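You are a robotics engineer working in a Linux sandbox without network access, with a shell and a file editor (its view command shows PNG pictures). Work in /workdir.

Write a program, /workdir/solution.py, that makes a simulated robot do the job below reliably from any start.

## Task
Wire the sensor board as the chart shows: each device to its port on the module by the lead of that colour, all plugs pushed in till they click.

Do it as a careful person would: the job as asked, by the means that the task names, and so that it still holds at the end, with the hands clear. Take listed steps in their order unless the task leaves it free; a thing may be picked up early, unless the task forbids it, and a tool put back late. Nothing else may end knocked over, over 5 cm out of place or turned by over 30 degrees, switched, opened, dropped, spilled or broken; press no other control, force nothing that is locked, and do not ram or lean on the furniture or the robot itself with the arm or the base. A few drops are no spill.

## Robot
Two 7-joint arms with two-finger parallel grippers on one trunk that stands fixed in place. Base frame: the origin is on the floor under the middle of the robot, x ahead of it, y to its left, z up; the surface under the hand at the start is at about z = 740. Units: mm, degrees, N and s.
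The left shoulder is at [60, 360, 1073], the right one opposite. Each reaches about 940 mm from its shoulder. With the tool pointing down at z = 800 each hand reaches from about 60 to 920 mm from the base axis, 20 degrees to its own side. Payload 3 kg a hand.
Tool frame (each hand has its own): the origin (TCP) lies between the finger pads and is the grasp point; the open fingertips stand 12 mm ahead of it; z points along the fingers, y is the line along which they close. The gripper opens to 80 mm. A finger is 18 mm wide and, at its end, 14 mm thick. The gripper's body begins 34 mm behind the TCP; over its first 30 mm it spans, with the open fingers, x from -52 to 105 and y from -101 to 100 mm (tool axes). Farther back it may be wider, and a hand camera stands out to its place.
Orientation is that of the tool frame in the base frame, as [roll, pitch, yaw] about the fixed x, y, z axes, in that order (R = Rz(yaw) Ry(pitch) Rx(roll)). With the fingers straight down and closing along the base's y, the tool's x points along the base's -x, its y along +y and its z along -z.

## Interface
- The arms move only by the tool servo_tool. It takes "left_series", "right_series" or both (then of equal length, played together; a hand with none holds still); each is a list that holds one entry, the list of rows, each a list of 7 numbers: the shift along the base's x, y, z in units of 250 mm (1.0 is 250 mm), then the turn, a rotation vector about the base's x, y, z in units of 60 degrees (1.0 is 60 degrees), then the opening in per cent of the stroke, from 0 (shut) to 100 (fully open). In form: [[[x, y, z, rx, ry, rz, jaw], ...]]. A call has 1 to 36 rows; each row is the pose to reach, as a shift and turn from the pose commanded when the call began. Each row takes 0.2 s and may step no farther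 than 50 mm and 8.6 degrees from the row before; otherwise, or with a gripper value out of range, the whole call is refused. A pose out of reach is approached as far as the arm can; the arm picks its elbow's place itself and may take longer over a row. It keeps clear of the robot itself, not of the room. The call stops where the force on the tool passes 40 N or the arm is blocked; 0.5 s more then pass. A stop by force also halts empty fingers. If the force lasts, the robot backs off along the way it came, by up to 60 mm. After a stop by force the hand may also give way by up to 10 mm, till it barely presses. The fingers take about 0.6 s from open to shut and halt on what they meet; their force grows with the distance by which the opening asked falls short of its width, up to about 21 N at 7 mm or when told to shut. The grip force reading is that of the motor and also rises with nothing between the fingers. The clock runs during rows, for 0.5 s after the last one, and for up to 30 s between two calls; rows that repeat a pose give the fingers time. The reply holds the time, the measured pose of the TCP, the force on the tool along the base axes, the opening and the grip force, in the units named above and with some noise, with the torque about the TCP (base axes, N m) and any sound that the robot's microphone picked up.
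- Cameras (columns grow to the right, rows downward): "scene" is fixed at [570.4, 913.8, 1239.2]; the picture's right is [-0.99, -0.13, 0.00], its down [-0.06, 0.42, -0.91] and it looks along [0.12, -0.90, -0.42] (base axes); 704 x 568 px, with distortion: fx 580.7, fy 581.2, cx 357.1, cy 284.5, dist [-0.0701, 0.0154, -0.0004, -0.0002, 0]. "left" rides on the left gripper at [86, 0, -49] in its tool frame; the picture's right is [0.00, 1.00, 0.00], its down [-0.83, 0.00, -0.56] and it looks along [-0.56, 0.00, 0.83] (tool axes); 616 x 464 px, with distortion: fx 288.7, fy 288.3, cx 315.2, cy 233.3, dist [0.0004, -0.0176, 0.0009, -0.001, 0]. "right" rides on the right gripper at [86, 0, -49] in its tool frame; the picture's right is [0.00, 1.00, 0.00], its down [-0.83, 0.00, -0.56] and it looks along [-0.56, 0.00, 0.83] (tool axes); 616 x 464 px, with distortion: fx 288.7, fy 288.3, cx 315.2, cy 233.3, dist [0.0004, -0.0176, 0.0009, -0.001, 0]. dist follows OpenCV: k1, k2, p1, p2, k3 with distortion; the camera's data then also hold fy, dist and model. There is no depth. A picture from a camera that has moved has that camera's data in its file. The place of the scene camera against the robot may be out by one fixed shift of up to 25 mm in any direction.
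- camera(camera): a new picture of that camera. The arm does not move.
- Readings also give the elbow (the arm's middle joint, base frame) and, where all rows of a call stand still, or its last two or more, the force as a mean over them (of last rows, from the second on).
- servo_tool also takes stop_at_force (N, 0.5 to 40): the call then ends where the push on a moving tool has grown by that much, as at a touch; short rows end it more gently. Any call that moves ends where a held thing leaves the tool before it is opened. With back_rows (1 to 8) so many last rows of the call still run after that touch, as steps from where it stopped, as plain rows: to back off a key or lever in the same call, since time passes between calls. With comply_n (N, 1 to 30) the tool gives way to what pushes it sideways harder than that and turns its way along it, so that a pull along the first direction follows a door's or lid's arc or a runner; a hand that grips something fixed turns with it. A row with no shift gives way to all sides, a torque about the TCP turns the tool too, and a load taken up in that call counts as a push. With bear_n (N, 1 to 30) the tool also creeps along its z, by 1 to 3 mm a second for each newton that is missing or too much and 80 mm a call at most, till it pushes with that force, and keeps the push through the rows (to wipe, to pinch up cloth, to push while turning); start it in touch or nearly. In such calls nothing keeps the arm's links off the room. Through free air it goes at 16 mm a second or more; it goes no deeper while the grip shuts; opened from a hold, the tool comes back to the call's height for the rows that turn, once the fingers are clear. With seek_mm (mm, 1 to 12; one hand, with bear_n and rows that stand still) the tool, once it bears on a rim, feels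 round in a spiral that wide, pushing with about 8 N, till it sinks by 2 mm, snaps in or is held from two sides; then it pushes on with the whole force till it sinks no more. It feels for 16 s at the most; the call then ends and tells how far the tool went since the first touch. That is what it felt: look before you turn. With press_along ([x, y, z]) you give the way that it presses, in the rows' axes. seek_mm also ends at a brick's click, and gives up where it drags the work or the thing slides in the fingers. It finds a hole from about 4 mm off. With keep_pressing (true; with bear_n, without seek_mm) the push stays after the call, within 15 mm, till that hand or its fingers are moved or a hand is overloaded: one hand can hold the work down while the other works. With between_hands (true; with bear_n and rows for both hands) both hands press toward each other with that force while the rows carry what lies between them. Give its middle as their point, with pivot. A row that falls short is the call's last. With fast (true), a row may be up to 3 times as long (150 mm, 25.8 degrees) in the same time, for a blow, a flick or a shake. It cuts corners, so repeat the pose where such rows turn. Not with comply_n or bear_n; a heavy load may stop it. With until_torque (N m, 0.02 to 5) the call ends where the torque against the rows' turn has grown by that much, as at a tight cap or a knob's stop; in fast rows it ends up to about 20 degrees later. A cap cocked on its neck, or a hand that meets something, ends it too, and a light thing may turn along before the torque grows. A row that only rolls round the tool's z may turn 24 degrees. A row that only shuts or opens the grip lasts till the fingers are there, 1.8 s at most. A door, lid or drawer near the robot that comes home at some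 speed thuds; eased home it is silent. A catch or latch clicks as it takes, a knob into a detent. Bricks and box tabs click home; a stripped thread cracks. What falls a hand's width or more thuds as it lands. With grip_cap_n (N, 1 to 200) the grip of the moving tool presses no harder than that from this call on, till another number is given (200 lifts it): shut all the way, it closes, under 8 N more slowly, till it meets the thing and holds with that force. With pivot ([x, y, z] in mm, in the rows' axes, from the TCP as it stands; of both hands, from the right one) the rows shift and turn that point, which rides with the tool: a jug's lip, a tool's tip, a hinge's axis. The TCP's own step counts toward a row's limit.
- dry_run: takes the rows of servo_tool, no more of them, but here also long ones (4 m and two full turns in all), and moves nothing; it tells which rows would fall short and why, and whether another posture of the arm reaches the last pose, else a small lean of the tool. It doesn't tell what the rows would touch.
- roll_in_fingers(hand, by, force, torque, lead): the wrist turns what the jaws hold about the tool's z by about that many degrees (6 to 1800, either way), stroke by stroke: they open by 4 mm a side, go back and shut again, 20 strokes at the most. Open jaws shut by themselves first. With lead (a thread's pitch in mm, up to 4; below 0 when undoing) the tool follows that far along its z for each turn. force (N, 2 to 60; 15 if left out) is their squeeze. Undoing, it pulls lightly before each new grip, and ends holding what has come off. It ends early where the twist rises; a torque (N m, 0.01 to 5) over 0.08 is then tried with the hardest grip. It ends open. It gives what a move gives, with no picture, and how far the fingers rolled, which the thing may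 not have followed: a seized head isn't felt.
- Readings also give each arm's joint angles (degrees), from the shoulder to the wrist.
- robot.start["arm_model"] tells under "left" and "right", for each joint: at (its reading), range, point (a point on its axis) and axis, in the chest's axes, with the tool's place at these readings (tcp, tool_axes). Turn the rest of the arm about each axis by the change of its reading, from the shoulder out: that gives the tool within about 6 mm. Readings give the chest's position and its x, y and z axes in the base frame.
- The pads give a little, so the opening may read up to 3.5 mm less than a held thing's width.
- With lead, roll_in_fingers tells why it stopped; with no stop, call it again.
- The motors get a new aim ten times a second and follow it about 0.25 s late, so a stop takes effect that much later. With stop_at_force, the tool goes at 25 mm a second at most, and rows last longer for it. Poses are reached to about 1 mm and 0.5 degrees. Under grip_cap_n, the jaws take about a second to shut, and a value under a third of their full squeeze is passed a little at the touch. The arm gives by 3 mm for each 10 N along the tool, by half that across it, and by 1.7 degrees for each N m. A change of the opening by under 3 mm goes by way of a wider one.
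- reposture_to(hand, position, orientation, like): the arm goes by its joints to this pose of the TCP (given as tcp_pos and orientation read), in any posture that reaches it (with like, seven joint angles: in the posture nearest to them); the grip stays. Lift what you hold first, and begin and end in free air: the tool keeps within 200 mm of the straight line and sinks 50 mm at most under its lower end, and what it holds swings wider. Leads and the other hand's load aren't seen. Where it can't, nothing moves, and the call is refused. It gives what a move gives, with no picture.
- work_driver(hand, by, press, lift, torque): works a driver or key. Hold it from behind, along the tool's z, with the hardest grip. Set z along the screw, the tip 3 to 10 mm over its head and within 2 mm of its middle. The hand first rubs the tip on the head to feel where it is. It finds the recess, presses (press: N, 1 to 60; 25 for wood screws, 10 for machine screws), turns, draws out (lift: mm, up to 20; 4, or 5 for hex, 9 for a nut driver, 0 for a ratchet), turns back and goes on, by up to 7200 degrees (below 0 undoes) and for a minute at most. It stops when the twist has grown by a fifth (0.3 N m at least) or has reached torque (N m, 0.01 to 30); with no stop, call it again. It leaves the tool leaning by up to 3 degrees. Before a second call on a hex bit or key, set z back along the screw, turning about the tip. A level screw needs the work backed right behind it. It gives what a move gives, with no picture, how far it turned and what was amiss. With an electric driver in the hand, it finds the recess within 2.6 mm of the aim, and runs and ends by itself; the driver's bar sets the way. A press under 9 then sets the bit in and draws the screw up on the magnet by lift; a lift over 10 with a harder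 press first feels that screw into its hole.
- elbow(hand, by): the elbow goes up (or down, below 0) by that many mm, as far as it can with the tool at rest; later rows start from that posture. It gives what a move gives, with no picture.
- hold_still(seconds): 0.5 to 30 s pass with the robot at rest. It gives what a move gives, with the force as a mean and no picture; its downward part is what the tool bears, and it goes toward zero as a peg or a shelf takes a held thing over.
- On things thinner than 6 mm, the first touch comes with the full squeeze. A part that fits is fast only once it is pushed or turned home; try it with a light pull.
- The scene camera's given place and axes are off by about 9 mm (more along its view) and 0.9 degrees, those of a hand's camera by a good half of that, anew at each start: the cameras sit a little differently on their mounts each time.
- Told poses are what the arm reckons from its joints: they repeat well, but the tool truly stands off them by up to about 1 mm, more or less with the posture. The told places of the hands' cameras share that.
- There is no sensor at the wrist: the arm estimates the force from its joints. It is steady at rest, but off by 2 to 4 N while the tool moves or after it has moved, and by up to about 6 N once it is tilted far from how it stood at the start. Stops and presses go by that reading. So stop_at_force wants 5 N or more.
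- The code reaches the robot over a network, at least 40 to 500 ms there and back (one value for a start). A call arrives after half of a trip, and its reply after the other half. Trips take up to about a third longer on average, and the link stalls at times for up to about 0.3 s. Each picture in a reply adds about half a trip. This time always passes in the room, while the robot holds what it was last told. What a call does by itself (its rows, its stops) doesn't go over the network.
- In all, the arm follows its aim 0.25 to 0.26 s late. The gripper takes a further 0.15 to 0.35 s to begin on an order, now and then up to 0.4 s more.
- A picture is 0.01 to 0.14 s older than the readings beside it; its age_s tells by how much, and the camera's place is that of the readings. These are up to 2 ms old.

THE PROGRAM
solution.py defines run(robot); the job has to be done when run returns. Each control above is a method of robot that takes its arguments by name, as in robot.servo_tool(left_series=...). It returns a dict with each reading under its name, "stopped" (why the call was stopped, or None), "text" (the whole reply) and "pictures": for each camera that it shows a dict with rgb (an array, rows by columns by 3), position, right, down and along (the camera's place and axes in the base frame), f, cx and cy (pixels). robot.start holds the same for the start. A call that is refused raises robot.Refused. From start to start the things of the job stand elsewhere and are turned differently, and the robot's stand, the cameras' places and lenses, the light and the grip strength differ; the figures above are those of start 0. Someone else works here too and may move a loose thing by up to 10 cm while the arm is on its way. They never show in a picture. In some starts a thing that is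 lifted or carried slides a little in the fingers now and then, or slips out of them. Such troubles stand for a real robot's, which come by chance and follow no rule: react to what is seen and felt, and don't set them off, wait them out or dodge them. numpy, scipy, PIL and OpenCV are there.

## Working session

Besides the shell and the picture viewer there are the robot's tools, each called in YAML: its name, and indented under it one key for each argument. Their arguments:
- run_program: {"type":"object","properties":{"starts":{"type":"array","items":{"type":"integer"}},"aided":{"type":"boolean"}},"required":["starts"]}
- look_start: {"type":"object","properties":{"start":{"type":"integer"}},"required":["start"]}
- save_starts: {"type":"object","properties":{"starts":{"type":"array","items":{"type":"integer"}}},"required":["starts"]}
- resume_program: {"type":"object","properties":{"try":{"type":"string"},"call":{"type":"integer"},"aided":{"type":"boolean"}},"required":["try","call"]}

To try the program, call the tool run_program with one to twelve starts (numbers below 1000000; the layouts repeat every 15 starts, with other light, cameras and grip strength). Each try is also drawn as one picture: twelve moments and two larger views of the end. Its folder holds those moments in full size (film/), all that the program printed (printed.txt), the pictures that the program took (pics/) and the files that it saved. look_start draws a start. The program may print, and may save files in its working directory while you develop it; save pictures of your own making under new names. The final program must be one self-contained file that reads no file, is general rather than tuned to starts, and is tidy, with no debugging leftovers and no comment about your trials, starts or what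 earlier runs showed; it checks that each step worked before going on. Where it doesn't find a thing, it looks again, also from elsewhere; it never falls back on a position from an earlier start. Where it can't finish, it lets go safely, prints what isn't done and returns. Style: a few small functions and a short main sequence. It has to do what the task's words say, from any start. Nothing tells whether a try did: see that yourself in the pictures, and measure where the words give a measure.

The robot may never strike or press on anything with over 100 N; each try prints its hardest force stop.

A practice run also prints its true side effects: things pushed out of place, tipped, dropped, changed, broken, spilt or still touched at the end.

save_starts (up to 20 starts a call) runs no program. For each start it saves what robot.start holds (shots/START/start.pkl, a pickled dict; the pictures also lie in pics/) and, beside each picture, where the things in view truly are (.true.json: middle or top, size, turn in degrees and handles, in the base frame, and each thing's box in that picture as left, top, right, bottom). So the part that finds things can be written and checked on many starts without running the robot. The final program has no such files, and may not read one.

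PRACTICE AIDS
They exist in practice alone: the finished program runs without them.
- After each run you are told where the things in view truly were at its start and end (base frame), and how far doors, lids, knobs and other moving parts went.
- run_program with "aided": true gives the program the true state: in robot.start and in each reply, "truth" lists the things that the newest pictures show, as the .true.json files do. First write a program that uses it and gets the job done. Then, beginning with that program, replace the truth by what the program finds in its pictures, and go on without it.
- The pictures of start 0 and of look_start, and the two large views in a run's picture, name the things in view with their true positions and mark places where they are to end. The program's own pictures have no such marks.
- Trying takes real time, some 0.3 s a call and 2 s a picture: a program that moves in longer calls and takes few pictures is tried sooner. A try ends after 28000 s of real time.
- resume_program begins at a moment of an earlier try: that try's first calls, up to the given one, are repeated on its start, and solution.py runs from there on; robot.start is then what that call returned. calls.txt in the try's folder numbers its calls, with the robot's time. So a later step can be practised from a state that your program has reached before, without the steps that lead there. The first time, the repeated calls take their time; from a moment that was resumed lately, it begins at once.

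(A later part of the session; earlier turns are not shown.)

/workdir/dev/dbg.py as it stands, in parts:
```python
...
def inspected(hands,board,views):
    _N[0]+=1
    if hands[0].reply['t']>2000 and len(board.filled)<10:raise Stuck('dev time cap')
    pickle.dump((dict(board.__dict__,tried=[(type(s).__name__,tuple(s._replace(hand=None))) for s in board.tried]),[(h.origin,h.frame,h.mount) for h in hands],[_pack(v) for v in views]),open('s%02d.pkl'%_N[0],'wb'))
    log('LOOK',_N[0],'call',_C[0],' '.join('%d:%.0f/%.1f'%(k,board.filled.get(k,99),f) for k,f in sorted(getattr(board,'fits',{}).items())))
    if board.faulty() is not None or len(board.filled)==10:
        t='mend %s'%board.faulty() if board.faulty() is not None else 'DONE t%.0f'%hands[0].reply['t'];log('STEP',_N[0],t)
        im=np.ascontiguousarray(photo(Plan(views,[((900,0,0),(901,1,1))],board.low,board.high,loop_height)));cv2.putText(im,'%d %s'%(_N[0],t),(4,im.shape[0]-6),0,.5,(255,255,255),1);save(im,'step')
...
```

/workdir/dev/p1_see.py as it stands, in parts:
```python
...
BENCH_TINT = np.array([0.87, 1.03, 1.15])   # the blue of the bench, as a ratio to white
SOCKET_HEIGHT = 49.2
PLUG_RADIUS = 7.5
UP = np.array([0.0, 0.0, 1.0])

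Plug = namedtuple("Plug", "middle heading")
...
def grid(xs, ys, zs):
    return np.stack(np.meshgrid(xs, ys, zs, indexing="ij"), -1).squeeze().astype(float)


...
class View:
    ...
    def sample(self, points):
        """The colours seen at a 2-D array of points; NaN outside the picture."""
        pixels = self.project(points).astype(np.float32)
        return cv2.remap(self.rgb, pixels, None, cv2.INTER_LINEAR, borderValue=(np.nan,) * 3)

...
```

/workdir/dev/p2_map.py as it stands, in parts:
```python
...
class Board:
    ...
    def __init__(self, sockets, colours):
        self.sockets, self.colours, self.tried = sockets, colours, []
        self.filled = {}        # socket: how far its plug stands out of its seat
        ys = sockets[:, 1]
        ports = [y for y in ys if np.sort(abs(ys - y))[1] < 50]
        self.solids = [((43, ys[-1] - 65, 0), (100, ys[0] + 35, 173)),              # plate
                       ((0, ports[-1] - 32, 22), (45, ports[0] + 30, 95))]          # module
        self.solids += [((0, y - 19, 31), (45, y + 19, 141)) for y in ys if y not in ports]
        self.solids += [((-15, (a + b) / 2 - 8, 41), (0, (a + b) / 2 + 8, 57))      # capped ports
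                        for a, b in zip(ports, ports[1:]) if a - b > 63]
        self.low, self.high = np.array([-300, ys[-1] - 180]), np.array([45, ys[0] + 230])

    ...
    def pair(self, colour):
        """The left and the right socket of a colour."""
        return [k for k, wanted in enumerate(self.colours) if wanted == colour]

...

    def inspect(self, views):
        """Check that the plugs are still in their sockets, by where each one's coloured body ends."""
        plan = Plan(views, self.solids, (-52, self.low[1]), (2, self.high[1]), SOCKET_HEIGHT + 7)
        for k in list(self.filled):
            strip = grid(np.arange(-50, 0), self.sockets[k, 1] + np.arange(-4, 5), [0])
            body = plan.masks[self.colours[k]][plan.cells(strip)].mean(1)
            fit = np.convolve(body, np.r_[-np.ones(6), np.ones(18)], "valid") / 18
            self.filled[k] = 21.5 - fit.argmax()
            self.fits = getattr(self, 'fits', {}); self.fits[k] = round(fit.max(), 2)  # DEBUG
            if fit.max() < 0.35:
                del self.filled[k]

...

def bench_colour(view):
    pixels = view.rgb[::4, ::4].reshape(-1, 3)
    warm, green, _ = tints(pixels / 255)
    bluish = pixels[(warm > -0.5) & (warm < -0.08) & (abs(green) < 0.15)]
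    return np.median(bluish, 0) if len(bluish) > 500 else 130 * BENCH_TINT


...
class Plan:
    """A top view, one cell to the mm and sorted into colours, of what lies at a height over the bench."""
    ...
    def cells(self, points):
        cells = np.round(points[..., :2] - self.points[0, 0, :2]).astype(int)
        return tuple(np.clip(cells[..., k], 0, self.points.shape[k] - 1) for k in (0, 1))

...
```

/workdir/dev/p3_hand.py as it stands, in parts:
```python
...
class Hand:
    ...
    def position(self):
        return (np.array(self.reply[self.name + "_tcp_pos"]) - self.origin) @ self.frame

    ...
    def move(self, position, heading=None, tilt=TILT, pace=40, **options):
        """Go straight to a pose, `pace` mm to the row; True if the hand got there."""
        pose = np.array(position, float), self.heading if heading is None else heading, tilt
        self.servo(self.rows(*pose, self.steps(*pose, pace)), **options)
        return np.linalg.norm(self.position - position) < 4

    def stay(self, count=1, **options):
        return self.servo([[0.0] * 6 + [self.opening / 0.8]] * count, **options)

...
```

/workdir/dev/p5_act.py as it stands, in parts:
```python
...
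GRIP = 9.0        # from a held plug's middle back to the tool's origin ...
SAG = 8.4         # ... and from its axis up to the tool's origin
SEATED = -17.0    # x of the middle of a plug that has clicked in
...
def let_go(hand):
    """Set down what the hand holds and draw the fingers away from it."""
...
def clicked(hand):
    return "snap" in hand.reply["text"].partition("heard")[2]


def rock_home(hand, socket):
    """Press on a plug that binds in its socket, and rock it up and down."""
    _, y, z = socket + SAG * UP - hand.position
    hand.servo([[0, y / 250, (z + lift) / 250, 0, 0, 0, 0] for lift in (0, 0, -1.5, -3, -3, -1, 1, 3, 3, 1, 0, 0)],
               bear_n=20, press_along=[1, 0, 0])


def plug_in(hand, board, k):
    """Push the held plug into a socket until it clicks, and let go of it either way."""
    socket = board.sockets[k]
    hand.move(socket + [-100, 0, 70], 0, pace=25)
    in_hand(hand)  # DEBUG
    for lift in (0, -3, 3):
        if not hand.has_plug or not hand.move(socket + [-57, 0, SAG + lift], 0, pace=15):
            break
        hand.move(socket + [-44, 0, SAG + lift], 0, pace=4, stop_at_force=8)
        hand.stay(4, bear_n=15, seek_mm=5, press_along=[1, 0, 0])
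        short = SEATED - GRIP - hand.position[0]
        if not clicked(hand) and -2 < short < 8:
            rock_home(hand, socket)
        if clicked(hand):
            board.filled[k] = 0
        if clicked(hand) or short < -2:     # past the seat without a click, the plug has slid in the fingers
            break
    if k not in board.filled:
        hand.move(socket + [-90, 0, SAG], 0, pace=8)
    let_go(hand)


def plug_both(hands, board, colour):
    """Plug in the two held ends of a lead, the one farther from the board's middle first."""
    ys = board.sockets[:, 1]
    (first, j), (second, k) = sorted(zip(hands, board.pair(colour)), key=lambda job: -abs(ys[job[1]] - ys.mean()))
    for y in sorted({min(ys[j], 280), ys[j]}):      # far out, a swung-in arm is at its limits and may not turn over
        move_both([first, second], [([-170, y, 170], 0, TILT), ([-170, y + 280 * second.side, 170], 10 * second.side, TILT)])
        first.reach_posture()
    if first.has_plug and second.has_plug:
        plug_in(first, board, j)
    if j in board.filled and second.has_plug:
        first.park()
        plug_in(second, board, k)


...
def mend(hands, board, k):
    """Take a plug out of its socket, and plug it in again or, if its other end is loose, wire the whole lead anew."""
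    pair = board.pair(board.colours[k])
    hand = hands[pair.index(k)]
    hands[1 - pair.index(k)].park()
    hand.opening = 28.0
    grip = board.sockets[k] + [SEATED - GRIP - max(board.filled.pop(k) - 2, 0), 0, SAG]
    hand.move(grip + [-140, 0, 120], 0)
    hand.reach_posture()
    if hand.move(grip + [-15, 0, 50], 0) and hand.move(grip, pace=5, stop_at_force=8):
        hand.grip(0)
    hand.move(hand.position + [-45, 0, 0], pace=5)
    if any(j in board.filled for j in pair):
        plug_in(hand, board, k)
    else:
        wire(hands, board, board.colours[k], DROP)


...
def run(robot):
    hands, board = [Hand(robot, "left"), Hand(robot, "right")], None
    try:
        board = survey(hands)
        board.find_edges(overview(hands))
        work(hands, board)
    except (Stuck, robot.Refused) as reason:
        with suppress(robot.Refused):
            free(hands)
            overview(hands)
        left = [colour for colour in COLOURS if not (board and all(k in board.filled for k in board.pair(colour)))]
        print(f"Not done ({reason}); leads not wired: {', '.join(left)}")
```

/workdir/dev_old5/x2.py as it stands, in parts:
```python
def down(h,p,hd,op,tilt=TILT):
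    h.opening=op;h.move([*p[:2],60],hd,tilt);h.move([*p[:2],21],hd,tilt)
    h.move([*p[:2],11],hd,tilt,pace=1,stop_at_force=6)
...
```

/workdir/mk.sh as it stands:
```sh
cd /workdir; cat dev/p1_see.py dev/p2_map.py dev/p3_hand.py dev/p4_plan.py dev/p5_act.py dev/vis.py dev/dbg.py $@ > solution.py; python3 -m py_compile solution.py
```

```bash
cd /workdir && cp -r dev dev_old7 && python3 - <<'E'
import pickle,numpy as np
R=pickle.load(open('v/edges.pkl','rb'))
for run,E in R:
    print(run[2:].ljust(12),' '.join('%4.1f'%E[k][0] if k in E else '   -' for k in range(10)),'|',' '.join('%4.1f'%(max(np.array(E[k])-E[k][0])) if k in E else '   -' for k in range(10)))
E
cat dev/vis.py
```

```text
5_start60     0.5 -1.4 -0.4 -1.7 -0.7 -0.0 -0.0 -0.6  0.5 -0.0 |  0.0  0.7  0.0  0.6  0.0  0.0  0.2  0.1  0.0  0.1
5_start61     0.4 -0.6 -0.8 -0.7  0.7 -0.1  0.1  0.5  0.2  0.5 |  1.7  0.0  0.5  0.0  0.4  0.2  0.0  0.2  0.3  0.1
5_start63     1.7  0.3 -0.2 -0.0  0.9  1.2  1.2  0.7  0.5 -0.2 |  0.0  0.1  0.0  0.1  0.2  0.2  0.0  0.2  0.5  0.7
5_start64     0.5 -0.2 -0.7 -0.2 -0.3 -0.3 -0.6 -0.8 -0.0 -0.7 |  0.2  0.0  0.0  0.0  0.3  0.0  0.0  0.3  0.0  0.0
5_start65     1.4 -0.3 -0.7 -0.4 -0.4  1.8 -1.0  0.6  0.1 -0.0 |  0.0  1.4  0.1  0.0  0.0  0.2  0.2  0.0  0.4  0.0
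5_start66    -0.6 -0.6 -2.0 -1.1 -1.6  1.7  0.6  1.3  0.6  0.2 |  0.4  0.0  0.4  0.0  0.1  0.1  0.6  0.2  1.5  0.2
5_start67    -0.0 -0.7 -0.5 -1.0 -0.7 -0.8 -1.1 -0.8 -0.0 -0.1 |  0.1  0.0  0.0  0.1  0.2  0.2  0.2  0.0  0.2  0.0
5_start68     0.5 -0.5 -0.5 -0.6 -0.3 -0.4 -0.3 -0.2  0.1 -0.3 |  0.0  0.2  0.1  0.4  0.0  0.5  0.0  0.0  0.4  0.0
5_start70     0.1 -0.6 -0.9 -0.3 -0.1 -1.1 -1.0 -1.3 -0.9 -1.3 |  0.4  0.2  0.3  0.0  0.5  0.0  0.0  0.3  0.1  0.2
5_start71     2.3  0.9  0.5  0.3  1.1 -0.9 -0.1 -1.1 -0.7 -0.7 |  0.0  0.2  0.2  0.8  0.0  1.3  0.3  0.0  0.7  0.0
5_start73    -0.0 -1.8 -1.3 -1.2 -1.3 -0.1 -0.2 -0.0 -0.1 -0.7 |  0.4  1.5  0.0  0.5  0.9  0.4  0.0  0.0  0.5  0.0
5_start74     0.5 -0.6 -0.7 -0.2 -0.4  0.3 -0.5 -0.1  1.6 -0.1 |  0.3  0.0  0.0  0.0  0.2  0.0  0.0  0.0  0.0  0.0
6_start75     1.3  0.1  0.2  0.1  0.5 -0.2 -0.4 -0.1  0.3 -0.5 |  0.2  0.0  0.0  0.0  0.0  0.0  0.0  0.1  0.0  0.2
6_start77     1.2  0.8  0.4  0.9  0.8  0.9  0.9  0.6  1.0  0.1 |  0.0  0.1  0.0  0.0  0.0  0.0  0.1  0.1  0.0  0.1
6_start78     0.6 -0.2 -1.0 -0.5 -0.4 -0.5  0.8 -0.7  0.1 -0.3 |  0.0  0.2  0.0  0.4  0.0  0.3  0.0  0.5  0.4  0.1
6_start79     1.1 -0.1 -0.8 -0.4 -0.4  2.1  1.6  1.5  2.0  0.8 |  0.4  0.0  0.0  0.0  0.1  0.2  0.0  0.3  0.2  0.5
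6_start80     1.4  0.3  0.5  0.9  1.6  0.1  0.4  0.6  0.9  1.0 |  0.3  0.0  0.3  0.0  0.2  0.5  0.1  0.0  0.3  0.1
6_start81     2.9  1.8  1.7  1.4  2.4  2.6  1.9  2.4  3.0  1.8 |  0.1  0.0  0.3  0.0  0.0  0.0  0.3  0.1  0.0  0.8
6_start83     0.7 -0.2 -0.7 -0.8 -0.5 -0.2  0.8  0.4  0.1  0.5 |  0.1  0.0  0.0  0.0  0.1  0.4  0.0  0.0  0.4  0.0
6_start84     1.0 -0.5 -0.0 -0.8 -0.0 -0.2  0.1 -0.8  0.2 -0.7 |  0.1  0.5  0.0  0.6  0.3  0.3  0.0  0.3  0.4  0.2
6_start85     0.6 -0.7 -0.8 -1.0 -0.8 -0.6 -0.6  0.5 -0.6 -1.0 |  0.0  0.0  0.0  0.0  0.1  0.1  0.0  0.0  0.3  0.2
6_start86       -    -  1.0    -    -    -  0.4    -    -    - |    -    -  0.0    -    -    -  0.0    -    -    -
6_start87     2.1 -0.4 -0.5 -0.8  0.2 -0.4 -0.8 -0.5  0.3 -0.5 |  0.0  0.4  0.2  0.4  0.0  0.6  0.0  0.0  0.3  0.0
6_start88     1.1  0.4  0.1  0.2  1.0 -0.4 -0.4 -0.7  0.3 -0.4 |  0.0  0.3  0.0  0.6  0.0  0.3  0.0  0.4  0.2  0.4
8_start100   -2.4    - -3.2    - -2.0  1.6  1.9  1.9  2.3  1.7 |  1.4    -  1.0    -  1.2  0.6  0.3  0.6  0.5  0.9
8_start101    0.4 -1.0 -0.1 -1.4 -0.7 -0.9 -0.1 -0.5  0.8  0.3 |  0.3  0.0  0.0  0.1  0.1  0.5  0.2  0.0  0.0  0.0
8_start102    1.1 -0.2 -0.2 -0.1  0.5 -0.7 -0.2 -0.3  0.7 -0.7 |  0.3  0.0  0.0  0.2  0.1  0.0  0.0  0.0  0.0  0.0
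8_start103    1.5  1.8 -0.0 -0.3  0.3  0.3  0.7  0.2  0.8  0.6 |  0.0  0.0  0.1  0.3  0.0  0.6  0.0  0.3  0.6  0.2
8_start104    0.8  0.7 -0.8 -0.3  0.2 -0.6 -0.5 -0.8 -0.0 -1.4 |  0.1  0.2  0.0  0.2  0.5  0.2  0.0  0.4  0.5  0.6
8_start116    2.5  1.6  2.0  1.4  2.0  1.5  0.8  1.1  2.2  0.8 |  0.2  0.3  0.6  0.3  0.0  0.0  0.9  0.0  0.0  0.0
8_start91     1.5  1.7  0.2  0.3  1.3  0.5  1.0  1.7  0.5 -0.0 |  0.4  0.2  0.0  0.2  0.1  0.0  0.0  0.1  0.0  0.0
8_start93    -1.5 -2.2 -2.3 -1.9 -1.8 -0.8 -0.9 -0.8 -0.5 -0.0 |  0.1  0.0  0.2  0.1  0.4  0.3  0.3  0.0  0.9  0.0
8_start94     1.3  0.4  0.2  0.3  0.2  1.8  2.0  2.0  2.7  2.1 |  0.4  0.1  0.0  0.0  0.3  0.6  0.0  0.2  0.4  0.2
8_start96     0.4 -0.8 -1.0 -0.0 -0.9  2.0  1.3  1.3  0.1  0.6 |  0.3  0.0  0.0  0.0  0.6  0.1  0.0  1.6  2.0  2.5
8_start97     0.4 -0.3 -0.1 -0.2 -0.2 -0.9 -1.0 -1.0 -0.3 -0.7 |  0.3  0.3  0.0  0.2  0.4  0.9  0.0  0.0  3.1  0.0
8_start98     0.8 -0.0 -0.4 -0.2  0.2 -0.4 -0.7 -0.1  0.1 -0.6 |  0.4  0.0  0.0  0.1  0.4  0.3  0.3  0.0  0.0  0.0


# ---- development only
import pickle, time, io
from PIL import Image
np.set_printoptions(precision=1,suppress=True,linewidth=220)
PAL={'yellow':(255,230,0),'orange':(255,120,0),'green':(0,190,0),'purple':(170,0,220),'black':(0,0,0),'metal':(255,255,255)}
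def photo(plan):
    return np.nan_to_num(plan.ratio*130*BENCH_TINT).clip(0,255).astype(np.uint8)[::-1,::-1]
def paint(scene,step=None,text=''):
    plan=scene.plan;im=np.nan_to_num(plan.ratio*130*BENCH_TINT).clip(0,255).astype(np.uint8)
    px=lambda p:(int(round(p[1]-plan.points[0,0,1])),int(round(p[0]-plan.points[0,0,0])))
    for l in scene.loops:
        for p in l[::4]:cv2.circle(im,px(p),1,(255,255,255),-1)
    for e in scene.ends:
        for p in e.path[::6]:cv2.circle(im,px(p),0,(255,255,255),-1)
        if e.plug:cv2.arrowedLine(im,px(e.plug.middle-28*toward(e.plug.heading)),px(e.plug.middle+34*toward(e.plug.heading)),(0,255,0),1,tipLength=.15)
        else:cv2.circle(im,px(e.path[0]),6,(255,0,0),1)
    s=step
    if isinstance(s,Rake):cv2.line(im,px(s.point+[s.behind,-14,0]),px(s.point+[s.behind,14,0]),(0,255,255),2);cv2.arrowedLine(im,px(s.point),px([s.goal_x,s.point[1]]),(0,255,255),1)
    if isinstance(s,Hold):cv2.line(im,px(s.point-25*toward(s.heading+90)),px(s.point+25*toward(s.heading+90)),(255,0,255),3)
    if isinstance(s,Hold) and s.lane is not None:cv2.arrowedLine(im,px(s.point),px(s.lane),(255,0,255),1,tipLength=.05)
    im=np.ascontiguousarray(im[::-1,::-1]);cv2.putText(im,text,(4,im.shape[0]-6),0,.5,(255,255,255),1)
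    return im
def describe(s):
    if isinstance(s,Rake):return 'rake %s %s (%d,%d) +%d t%d to %d'%(s.hand.name[0],s.colour,*s.point[:2],s.behind,s.tilt,s.goal_x)
    if isinstance(s,Hold) and s.lane is not None:return 'draw %s %s (%d,%d) to %d'%(s.hand.name[0],s.colour,*s.point[:2],s.lane[0])
    if isinstance(s,Hold):return 'hold %s %s %s (%d,%d) h%d d%d'%(s.hand.name[0],s.colour,'plug' if s.on_plug else 'cable',*s.point[:2],s.heading,s.drop)
    return 'none'
def log(*a):print(*a)
```

```bash
cd /workdir && python3 - <<'E'
import pickle,numpy as np
R=pickle.load(open('v/edges.pkl','rb'))
for run,E in R:
    for k,e in E.items():
        e=np.array(e)
        if (e-e[0]).max()>1.0:print(run,k,np.round(e,1))
E
```

```text
025_start61 0 [0.4 0.7 0.4 1.7 1.9 0.7 1.1 2.1 1.7]
025_start65 1 [-0.3  1.1  0.6  0.8  1.   0.8  1.1  1.1  1.1  0.8  0.8  0.7  0.9  1.
  0.5  0.7]
025_start66 8 [0.6 0.8 0.9 1.7 1.5 1.8 1.6 2.1 1.8 1.7 1.7 1.8 1.6 2.  2.  1.6 1.5 1.9
 1.4 1.5 1.5]
025_start71 5 [-0.9 -0.1 -0.4  0.2  0.4  0.1  0.1 -0. ]
025_start73 1 [-1.8 -1.8 -1.8 -1.6 -1.7 -1.7 -0.8 -0.7 -0.4 -0.7 -0.5 -0.7 -0.3 -0.3
 -0.4]
028_start100 2 [-3.2 -2.6 -2.7 -2.5 -2.7 -2.7 -2.9 -3.  -3.  -2.7 -2.9 -2.6 -2.7 -2.7
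 -2.2 -3.  -3.  -2.6 -2.2 -2.9 -2.9 -2.9 -3.5 -3.5 -2.6 -2.7 -2.6 -2.7
 -2.7 -2.7 -2.8 -2.7 -2.9 -2.6 -2.3 -2.4 -3.1 -3.  -3.  -2.4 -2.6 -2.6
 -2.7 -2.4 -2.6 -2.6 -2.5 -2.8 -2.7 -2.7 -2.5 -2.8 -2.5 -2.8 -2.7 -2.7]
028_start100 0 [-2.4 -2.1 -1.5 -1.1 -1.6 -1.7 -1.3 -1.4 -1.4 -1.5 -1.3 -1.7 -1.  -1.1
 -1.5 -1.5 -1.7 -1.2 -1.3 -1.3 -1.1 -1.3 -1.4 -1.3 -1.  -1.5 -1.4 -1.2
 -1.2 -1.4 -1.2 -1.5 -1.2 -1.2]
028_start100 4 [-2.  -2.2 -1.1 -1.  -1.2 -1.2 -1.1 -1.2 -1.3 -1.3 -1.1 -1.  -0.8 -1.1
 -1.5 -1.7 -1.6 -1.1 -1.  -1.3 -1.  -1.1 -1.1 -1.1 -1.  -1.3 -1.3 -1.1
 -1.  -1.5 -1.  -1.2 -1.2 -1.1]
028_start96 8 [0.1 1.7 2.1 1.6 1.5 1.4 1.7 1.3]
028_start96 9 [0.6 0.8 2.9 3.  3.1 3.  2.9]
028_start96 7 [1.3 1.7 2.7 2.8 2.8 2.9 2.7]
028_start97 8 [-0.3 -0.4 -0.5 -0.3 -0.6 -0.3 -0.6 -0.2 -0.3  1.6  1.6  2.8  2.1  2.2
  2.4  2.2  2.1  2. ]
```

```bash
cd /workdir && python3 - <<'E'
import re
def sub(f,a,b):
    s=open(f).read();assert s.count(a)==1,(f,a,s.count(a));open(f,'w').write(s.replace(a,b))
f='dev/p2_map.py'
sub(f,"self.filled = {}        # socket: how far its plug stands out of its seat","self.filled = {}        # socket: where each look since the click has shown its plug's collar")
s=open(f).read()
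a=s.index("    def inspect(self, views):");b=s.index("def bench_colour(view):")
s=s[:a]+'''    def wired(self, colour):
        return all(k in self.filled for k in self.pair(colour))

    def inspect(self, views):
        """Check that each plug's coloured body still shows at its socket, and note how deep the plug sits."""
        plan = Plan(views, self.solids, (-52, self.low[1]), (2, self.high[1]), SOCKET_HEIGHT + 7)
        for k in list(self.filled):
            strip = grid(np.arange(-50, 0), self.sockets[k, 1] + np.arange(-4, 5), [0])
            body = plan.masks[self.colours[k]][plan.cells(strip)].mean(1)
            self.filled[k].append(collar_edge(views, self.sockets[k]))
            if np.convolve(body, np.r_[-np.ones(6), np.ones(18)], "valid").max() < 0.35 * 18:
                del self.filled[k]

    def faulty(self):
        """A socket whose lead is loose at its other end or, once all are filled, whose plug has been tugged."""
        if len(self.filled) < len(self.sockets):
            return next((k for k in self.filled if not self.wired(self.colours[k])), None)
        return next((k for k, edges in self.filled.items() if edges[-1] < max(edges[0] - 1.2, COLLAR - 5)), None)


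def collar_edge(views, socket):
    """The x at which the coloured body of the plug in a socket meets its pale metal collar."""
    view = min(views, key=lambda view: abs(view.position[1] - socket[1]))
    xs = np.arange(-28, -2, 0.1)
    strip = grid(xs, socket[1] + np.arange(-3, 3.1, 0.5), [SOCKET_HEIGHT + 7])
    pale = (view.sample(strip) / bench_colour(view) * BENCH_TINT).min(-1).mean(1)
    return xs[ndimage.gaussian_filter1d(pale, 12, order=1, mode="nearest").argmax()]


'''+s[b:]
open(f,'w').write(s)
sub('dev/p1_see.py',"PLUG_RADIUS = 7.5\n","PLUG_RADIUS = 7.5\nCOLLAR = -11.0                              # x at which the collar of a plug that has clicked in begins\n")
f='dev/p5_act.py'
s=open(f).read()
a=s.index("def plug_in(hand, board, k):");b=s.index("def plug_both(")
s=s[:a]+'''def plug_in(hand, board, k):
    """Push the held plug into a socket until it clicks, and let go of it either way."""
    socket = board.sockets[k]
    hand.move(socket + [-100, 0, 70], 0, pace=25)
    for lift in (0, -3, 3):
        hand.move(socket + [-60, 0, SAG + lift], 0, pace=15)
        if not hand.has_plug or np.linalg.norm((hand.position - socket)[1:] - [0, SAG + lift]) > 4:
            break
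        hand.move(socket + [-44, 0, SAG + lift], 0, pace=4, stop_at_force=8)
        hand.stay(4, bear_n=15, seek_mm=5, press_along=[1, 0, 0])
        short = SEATED - GRIP - hand.position[0]
        if not clicked(hand) and -2 < short < 8:
            rock_home(hand, socket)
        if clicked(hand):
            board.filled[k] = []
            hand.stay(3, bear_n=20, press_along=[1, 0, 0])
        if k in board.filled or short < -2:     # past the seat without a click, the plug has slid in the fingers
            break
    if k not in board.filled:
        hand.move(socket + [-90, 0, SAG], 0, pace=8)
    let_go(hand)


'''+s[b:]
open(f,'w').write(s)
sub(f,"grip = board.sockets[k] + [SEATED - GRIP - max(board.filled.pop(k) - 2, 0), 0, SAG]","grip = board.sockets[k] + [SEATED - GRIP + min(board.filled.pop(k)[-1] + 2 - COLLAR, 0), 0, SAG]")
sub(f,"if not (board and all(k in board.filled for k in board.pair(colour)))]","if not (board and board.wired(colour))]")
sub('dev/dbg.py',"' '.join('%d:%.0f/%.1f'%(k,board.filled.get(k,99),f) for k,f in sorted(getattr(board,'fits',{}).items())))","' '.join('%d:%.1f(%+.1f)'%(k,e[-1],e[-1]-e[0]) for k,e in sorted(board.filled.items())))")
E
cat lg.py; grep -n "bear_n\|snap" runs/028_start91/log.txt | head; grep -n -B3 -A3 "snap" runs/028_start91/log.txt | cut -c1-170 | head -40
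```

```text
import sys,re,glob
# compact story of a run: steps, catches, insertions, sounds
for R in sorted(glob.glob('/workdir/runs/'+sys.argv[1])):
    out=R.split('/')[-1]
    for l in open(R+'/log.txt'):
        w=l.split()
        if l.startswith('STEP'):
            t=re.sub(r'call \d+ t\d+ ','',l[5:].strip());out+='\n'+re.sub(r' (h-?\d+ d\d+( b0)?|\+\d+ t\d+.*)$','',t)+':'
            continue
        if l.startswith('LOOK'):continue
        if w[0]=='hanging':
            n=[float(x) for x in re.findall(r'-?\d+\.\d*',l)];f=n[5:8]
            out+=' %s(%d,%d|%d,%d)'%('C' if sum(f)/3>70 and min(f)>55 else 'c',sum(f)/3,min(f),n[3],n[4]);continue
        if w[0]=='NOTE':out+=' ['+' '.join(w[1:])+']';continue
        if w[0]=='repost':out+=' R'*(float(w[-1])<16 and float(w[-1])>5);continue
        h=l.partition('heard:')[2]
        for s,t in(('snap','+'),('pop','POP'),('thud','THUD')):
            if s in h:out+=' '+t+(w[0] if t!='+' else '')
        if 'snap' not in h and ('sank' in l or 'spiral' in l or 'felt' in l):out+=' x'+w[0]
        if 'ELBOW' in l and 'ELBOW' not in out.split('\n')[-1]:out+=' '+w[-1]+'@'+w[0]
        for s in('FAR','passed','blocked','left the'):
            if s in l:out+=' %s%s%s'%(s.replace(' the',''),w[0],w[1][0])
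    print(out)
149:  174 l [-23.3 302.1  58.6] h1 E4.2 F [-19   1   4] g13.8 q [ -44   60   50  104 -101   30 -109]  heard: snap FAR 
157:  183 r [-25.  150.1  60.8] h-0 E20.2 F [0 0 0] g14.0 q [  18   80   45   50  -82   52 -108] it sank and bears again, or is held from two heard: snap  
193:  223 l [-26.1 375.3  59.4] h0 E18.0 F [-2 -1 -1] g14.0 q [ -52   61   51  105 -103   27 -116] it sank and bears again, or is held from two heard: snap  
201:  232 r [-26.1 108.4  58.8] h-0 E16.9 F [-3  0 -1] g14.0 q [  11   74   44   63  -84   49 -103] it sank and bears again, or is held from two heard: snap  
236:  271 l [-24.2 230.7  59.1] h-0 E19.8 F [-2 -1 -1] g14.0 q [ -38   61   52  103 -104   34 -104] it sank and bears again, or is held from two heard: snap  
244:  280 r [-26.3 -17.4  58.6] h-1 E17.9 F [-1 -1  0] g14.0 q [ -7  64  45  86 -92  42 -97] it sank and bears again, or is held from two heard: snap  
277:  317 r [ -25.8 -219.7   60.5] h-0 E17.7 F [-2  1  0] g14.0 q [ -29   54   42  102  -96   28 -103] it sank and bears again, or is held from two heard: snap  
327:  373 r [ -26.5 -219.5   57.9] h-1 E17.5 F [1 1 2] g14.0 q [ -32   58   46  102 -100   32 -101] it sank and bears again, or is held from two heard: snap  
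335:  382 l [-25.9 -62.3  60.8] h3 E19.3 F [ 0  0 -2] g13.8 q [-112  -73  132   74   45   32 -158] it sank and bears again, or is held from two heard: snap  
370:  421 r [ -26.8 -144.3   58.9] h-1 E17.1 F [-1  2  0] g14.0 q [-23  58  45  98 -97  35 -98] it sank and bears again, or is held from two heard: snap  
146-  171 l [-57.1 303.8  57.6] h-0 E0.4 F [-1  1  0] g13.8 q [ -49   58   52  111 -111   30 -102]    
147-  172 l [-43.9 304.6  57.6] h0 E0.4 F [-2  0 -1] g13.8 q [ -47   59   52  109 -109   30 -104]    
148-  173 l [-26.8 301.8  59.2] h1 E17.4 F [-1  0 -1] g13.8 q [ -45   60   51  105 -102   30 -108] it sank and bears again, or is held from two   
149:  174 l [-23.3 302.1  58.6] h1 E4.2 F [-19   1   4] g13.8 q [ -44   60   50  104 -101   30 -109]  heard: snap FAR 
150-  175 l [-23.3 302.1  58.7] h1 E0.1 F [-1  0  0] g27.8 q [ -44   60   50  104 -101   30 -110]    
151-  176 l [-31.8 303.8 137.2] h1 E6.9 F [-1  0  0] g27.8 q [ -50   51   57  111  -92   32 -114]   FAR 
152-  177 l [-31.9 303.9 165.1] h1 E0.2 F [ 0  1 -3] g27.8 q [ -51   48   59  112  -87   33 -118]    
--
154-  179 r [-100.   151.   119.7] h-0 E0.6 F [-1  0  0] g14.0 q [ 10  63  49  78 -87  54 -93]    
155-  181 r [-56.8 151.7  57.5] h0 E0.7 F [1 0 0] g14.0 q [ 15  74  45  62 -87  50 -99]    
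156-  182 r [-44.9 150.9  57.2] h-0 E1.0 F [0 2 0] g14.0 q [  16   76   45   58  -86   51 -101]    
157:  183 r [-25.  150.1  60.8] h-0 E20.2 F [0 0 0] g14.0 q [  18   80   45   50  -82   52 -108] it sank and bears again, or is held from two heard: snap  
158-  184 r [-25.  150.1  60.8] h-0 E0.0 F [1 0 0] g28.0 q [  18   80   45   50  -82   52 -108]    
159-  185 r [-39.5 150.1 140.7] h-0 E0.5 F [ 0 -1  0] g28.0 q [  14   68   47   62  -79   55 -106]    
160-  186 r [-39.8 150.1 164.7] h-0 E0.4 F [ 0  0 -1] g28.0 q [  14   66   48   62  -78   56 -107]    
--
190-  219 l [-99.7 375.8 119.2] h-0 E0.4 F [-1  0  0] g14.0 q [ -65   47   58  123 -104   25 -110]    
191-  221 l [-57.2 376.1  57. ] h-0 E0.6 F [-2 -1  0] g14.0 q [ -56   59   52  111 -110   27 -110]    
192-  222 l [-44.1 375.9  58.5] h-0 E1.0 F [-2 -1 -2] g14.0 q [ -55   60   52  109 -107   27 -112]    
193:  223 l [-26.1 375.3  59.4] h0 E18.0 F [-2 -1 -1] g14.0 q [ -52   61   51  105 -103   27 -116] it sank and bears again, or is held from two heard: snap  
194-  224 l [-26.1 375.3  59.4] h0 E0.0 F [-2  0 -1] g28.0 q [ -52   61   51  105 -103   27 -116]    
195-  225 l [-40.8 375.3 138.6] h0 E0.9 F [-1  0 -1] g28.0 q [ -59   51   58  113  -93   28 -121]    
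196-  226 l [-40.9 375.7 165.1] h0 E0.4 F [-1  0 -2] g28.0 q [ -61   49   61  114  -88   29 -124]    
--
198-  228 r [-100.2  109.   119.1] h0 E0.2 F [-1  3  0] g14.0 q [  5  57  46  86 -86  49 -91]    
199-  230 r [-57.5 108.7  58. ] h0 E0.7 F [-1 -1  1] g14.0 q [  9  69  44  73 -89  47 -95]    
200-  231 r [-43.  109.   57.6] h-0 E1.0 F [-1 -1  0] g14.0 q [ 10  71  44  69 -88  47 -98]    
201:  232 r [-26.1 108.4  58.8] h-0 E16.9 F [-3  0 -1] g14.0 q [  11   74   44   63  -84   49 -103] it sank and bears again, or is held from two heard: snap  
202-  233 r [-26.1 108.4  58.7] h-0 E0.1 F [-3  1 -1] g28.0 q [  11   74   44   62  -84   49 -103]    
203-  234 r [-41.2 108.8 137.7] h-0 E1.1 F [0 0 0] g28.0 q [   8   63   47   72  -80   52 -103]    
204-  235 r [-41.1 109.1 165.5] h-0 E0.6 F [0 2 0] g28.0 q [   6   62   49   73  -80   54 -104]    
--
233-  267 l [-100.4  232.   119.6] h-0 E0.6 F [-1 -1  0] g14.0 q [ -48   48   59  121 -104   34  -96]    
234-  269 l [-57.  232.2  56.8] h0 E0.8 F [-1 -1  0] g14.0 q [ -40   59   53  110 -110   35  -96]    
235-  270 l [-43.9 231.7  57.7] h0 E0.5 F [-1  0 -2] g14.0 q [ -40   60   52  107 -108   34  -99]    
236:  271 l [-24.2 230.7  59.1] h-0 E19.8 F [-2 -1 -1] g14.0 q [ -38   61   52  103 -104   34 -104] it sank and bears again, or is held from two heard: snap  
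237-  272 l [-24.1 230.7  59.1] h-0 E0.1 F [-1  0 -1] g28.0 q [ -38   61   52  103 -104   34 -104]    
238-  273 l [-39.1 231.2 138.8] h0 E0.5 F [ 1 -1 -2] g28.0 q [ -44   52   59  110  -95   36 -108]    
239-  274 l [-39.2 231.1 164.8] h-0 E0.2 F [ 0 -1  0] g28.0 q [ -45   49   61  111  -90   37 -111]    
--
```

```bash
cd /workdir && python3 - <<'E'
def sub(f,a,b):
    s=open(f).read();assert s.count(a)==1,(f,a,s.count(a));open(f,'w').write(s.replace(a,b))
f='dev/p5_act.py'
sub(f,'''        short = SEATED - GRIP - hand.position[0]
        if not clicked(hand) and -2 < short < 8:
            rock_home(hand, socket)
        if clicked(hand):
            board.filled[k] = []
            hand.stay(3, bear_n=20, press_along=[1, 0, 0])
        if k in board.filled or short < -2:     # past the seat without a click, the plug has slid in the fingers
            break
''','''        home, short = clicked(hand), SEATED - GRIP - hand.position[0]
        if home:
            hand.stay(3, bear_n=20, press_along=[1, 0, 0])
        elif -2 < short < 8:
            home = rock_home(hand, socket)
        if home:
            board.filled[k] = []
        if home or short < -2:      # past the seat without a click, the plug has slid in the fingers
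            break
''')
sub(f,'''    """Press on a plug that binds in its socket, and rock it up and down."""''','''    """Press on a plug that binds in its socket and rock it up and down; True if it clicked."""''')
sub(f,'''               bear_n=20, press_along=[1, 0, 0])


def plug_in''','''               bear_n=20, press_along=[1, 0, 0])
    return clicked(hand)


def plug_in''')
E
sh mk.sh && grep -c . solution.py
```

```text
1000
```

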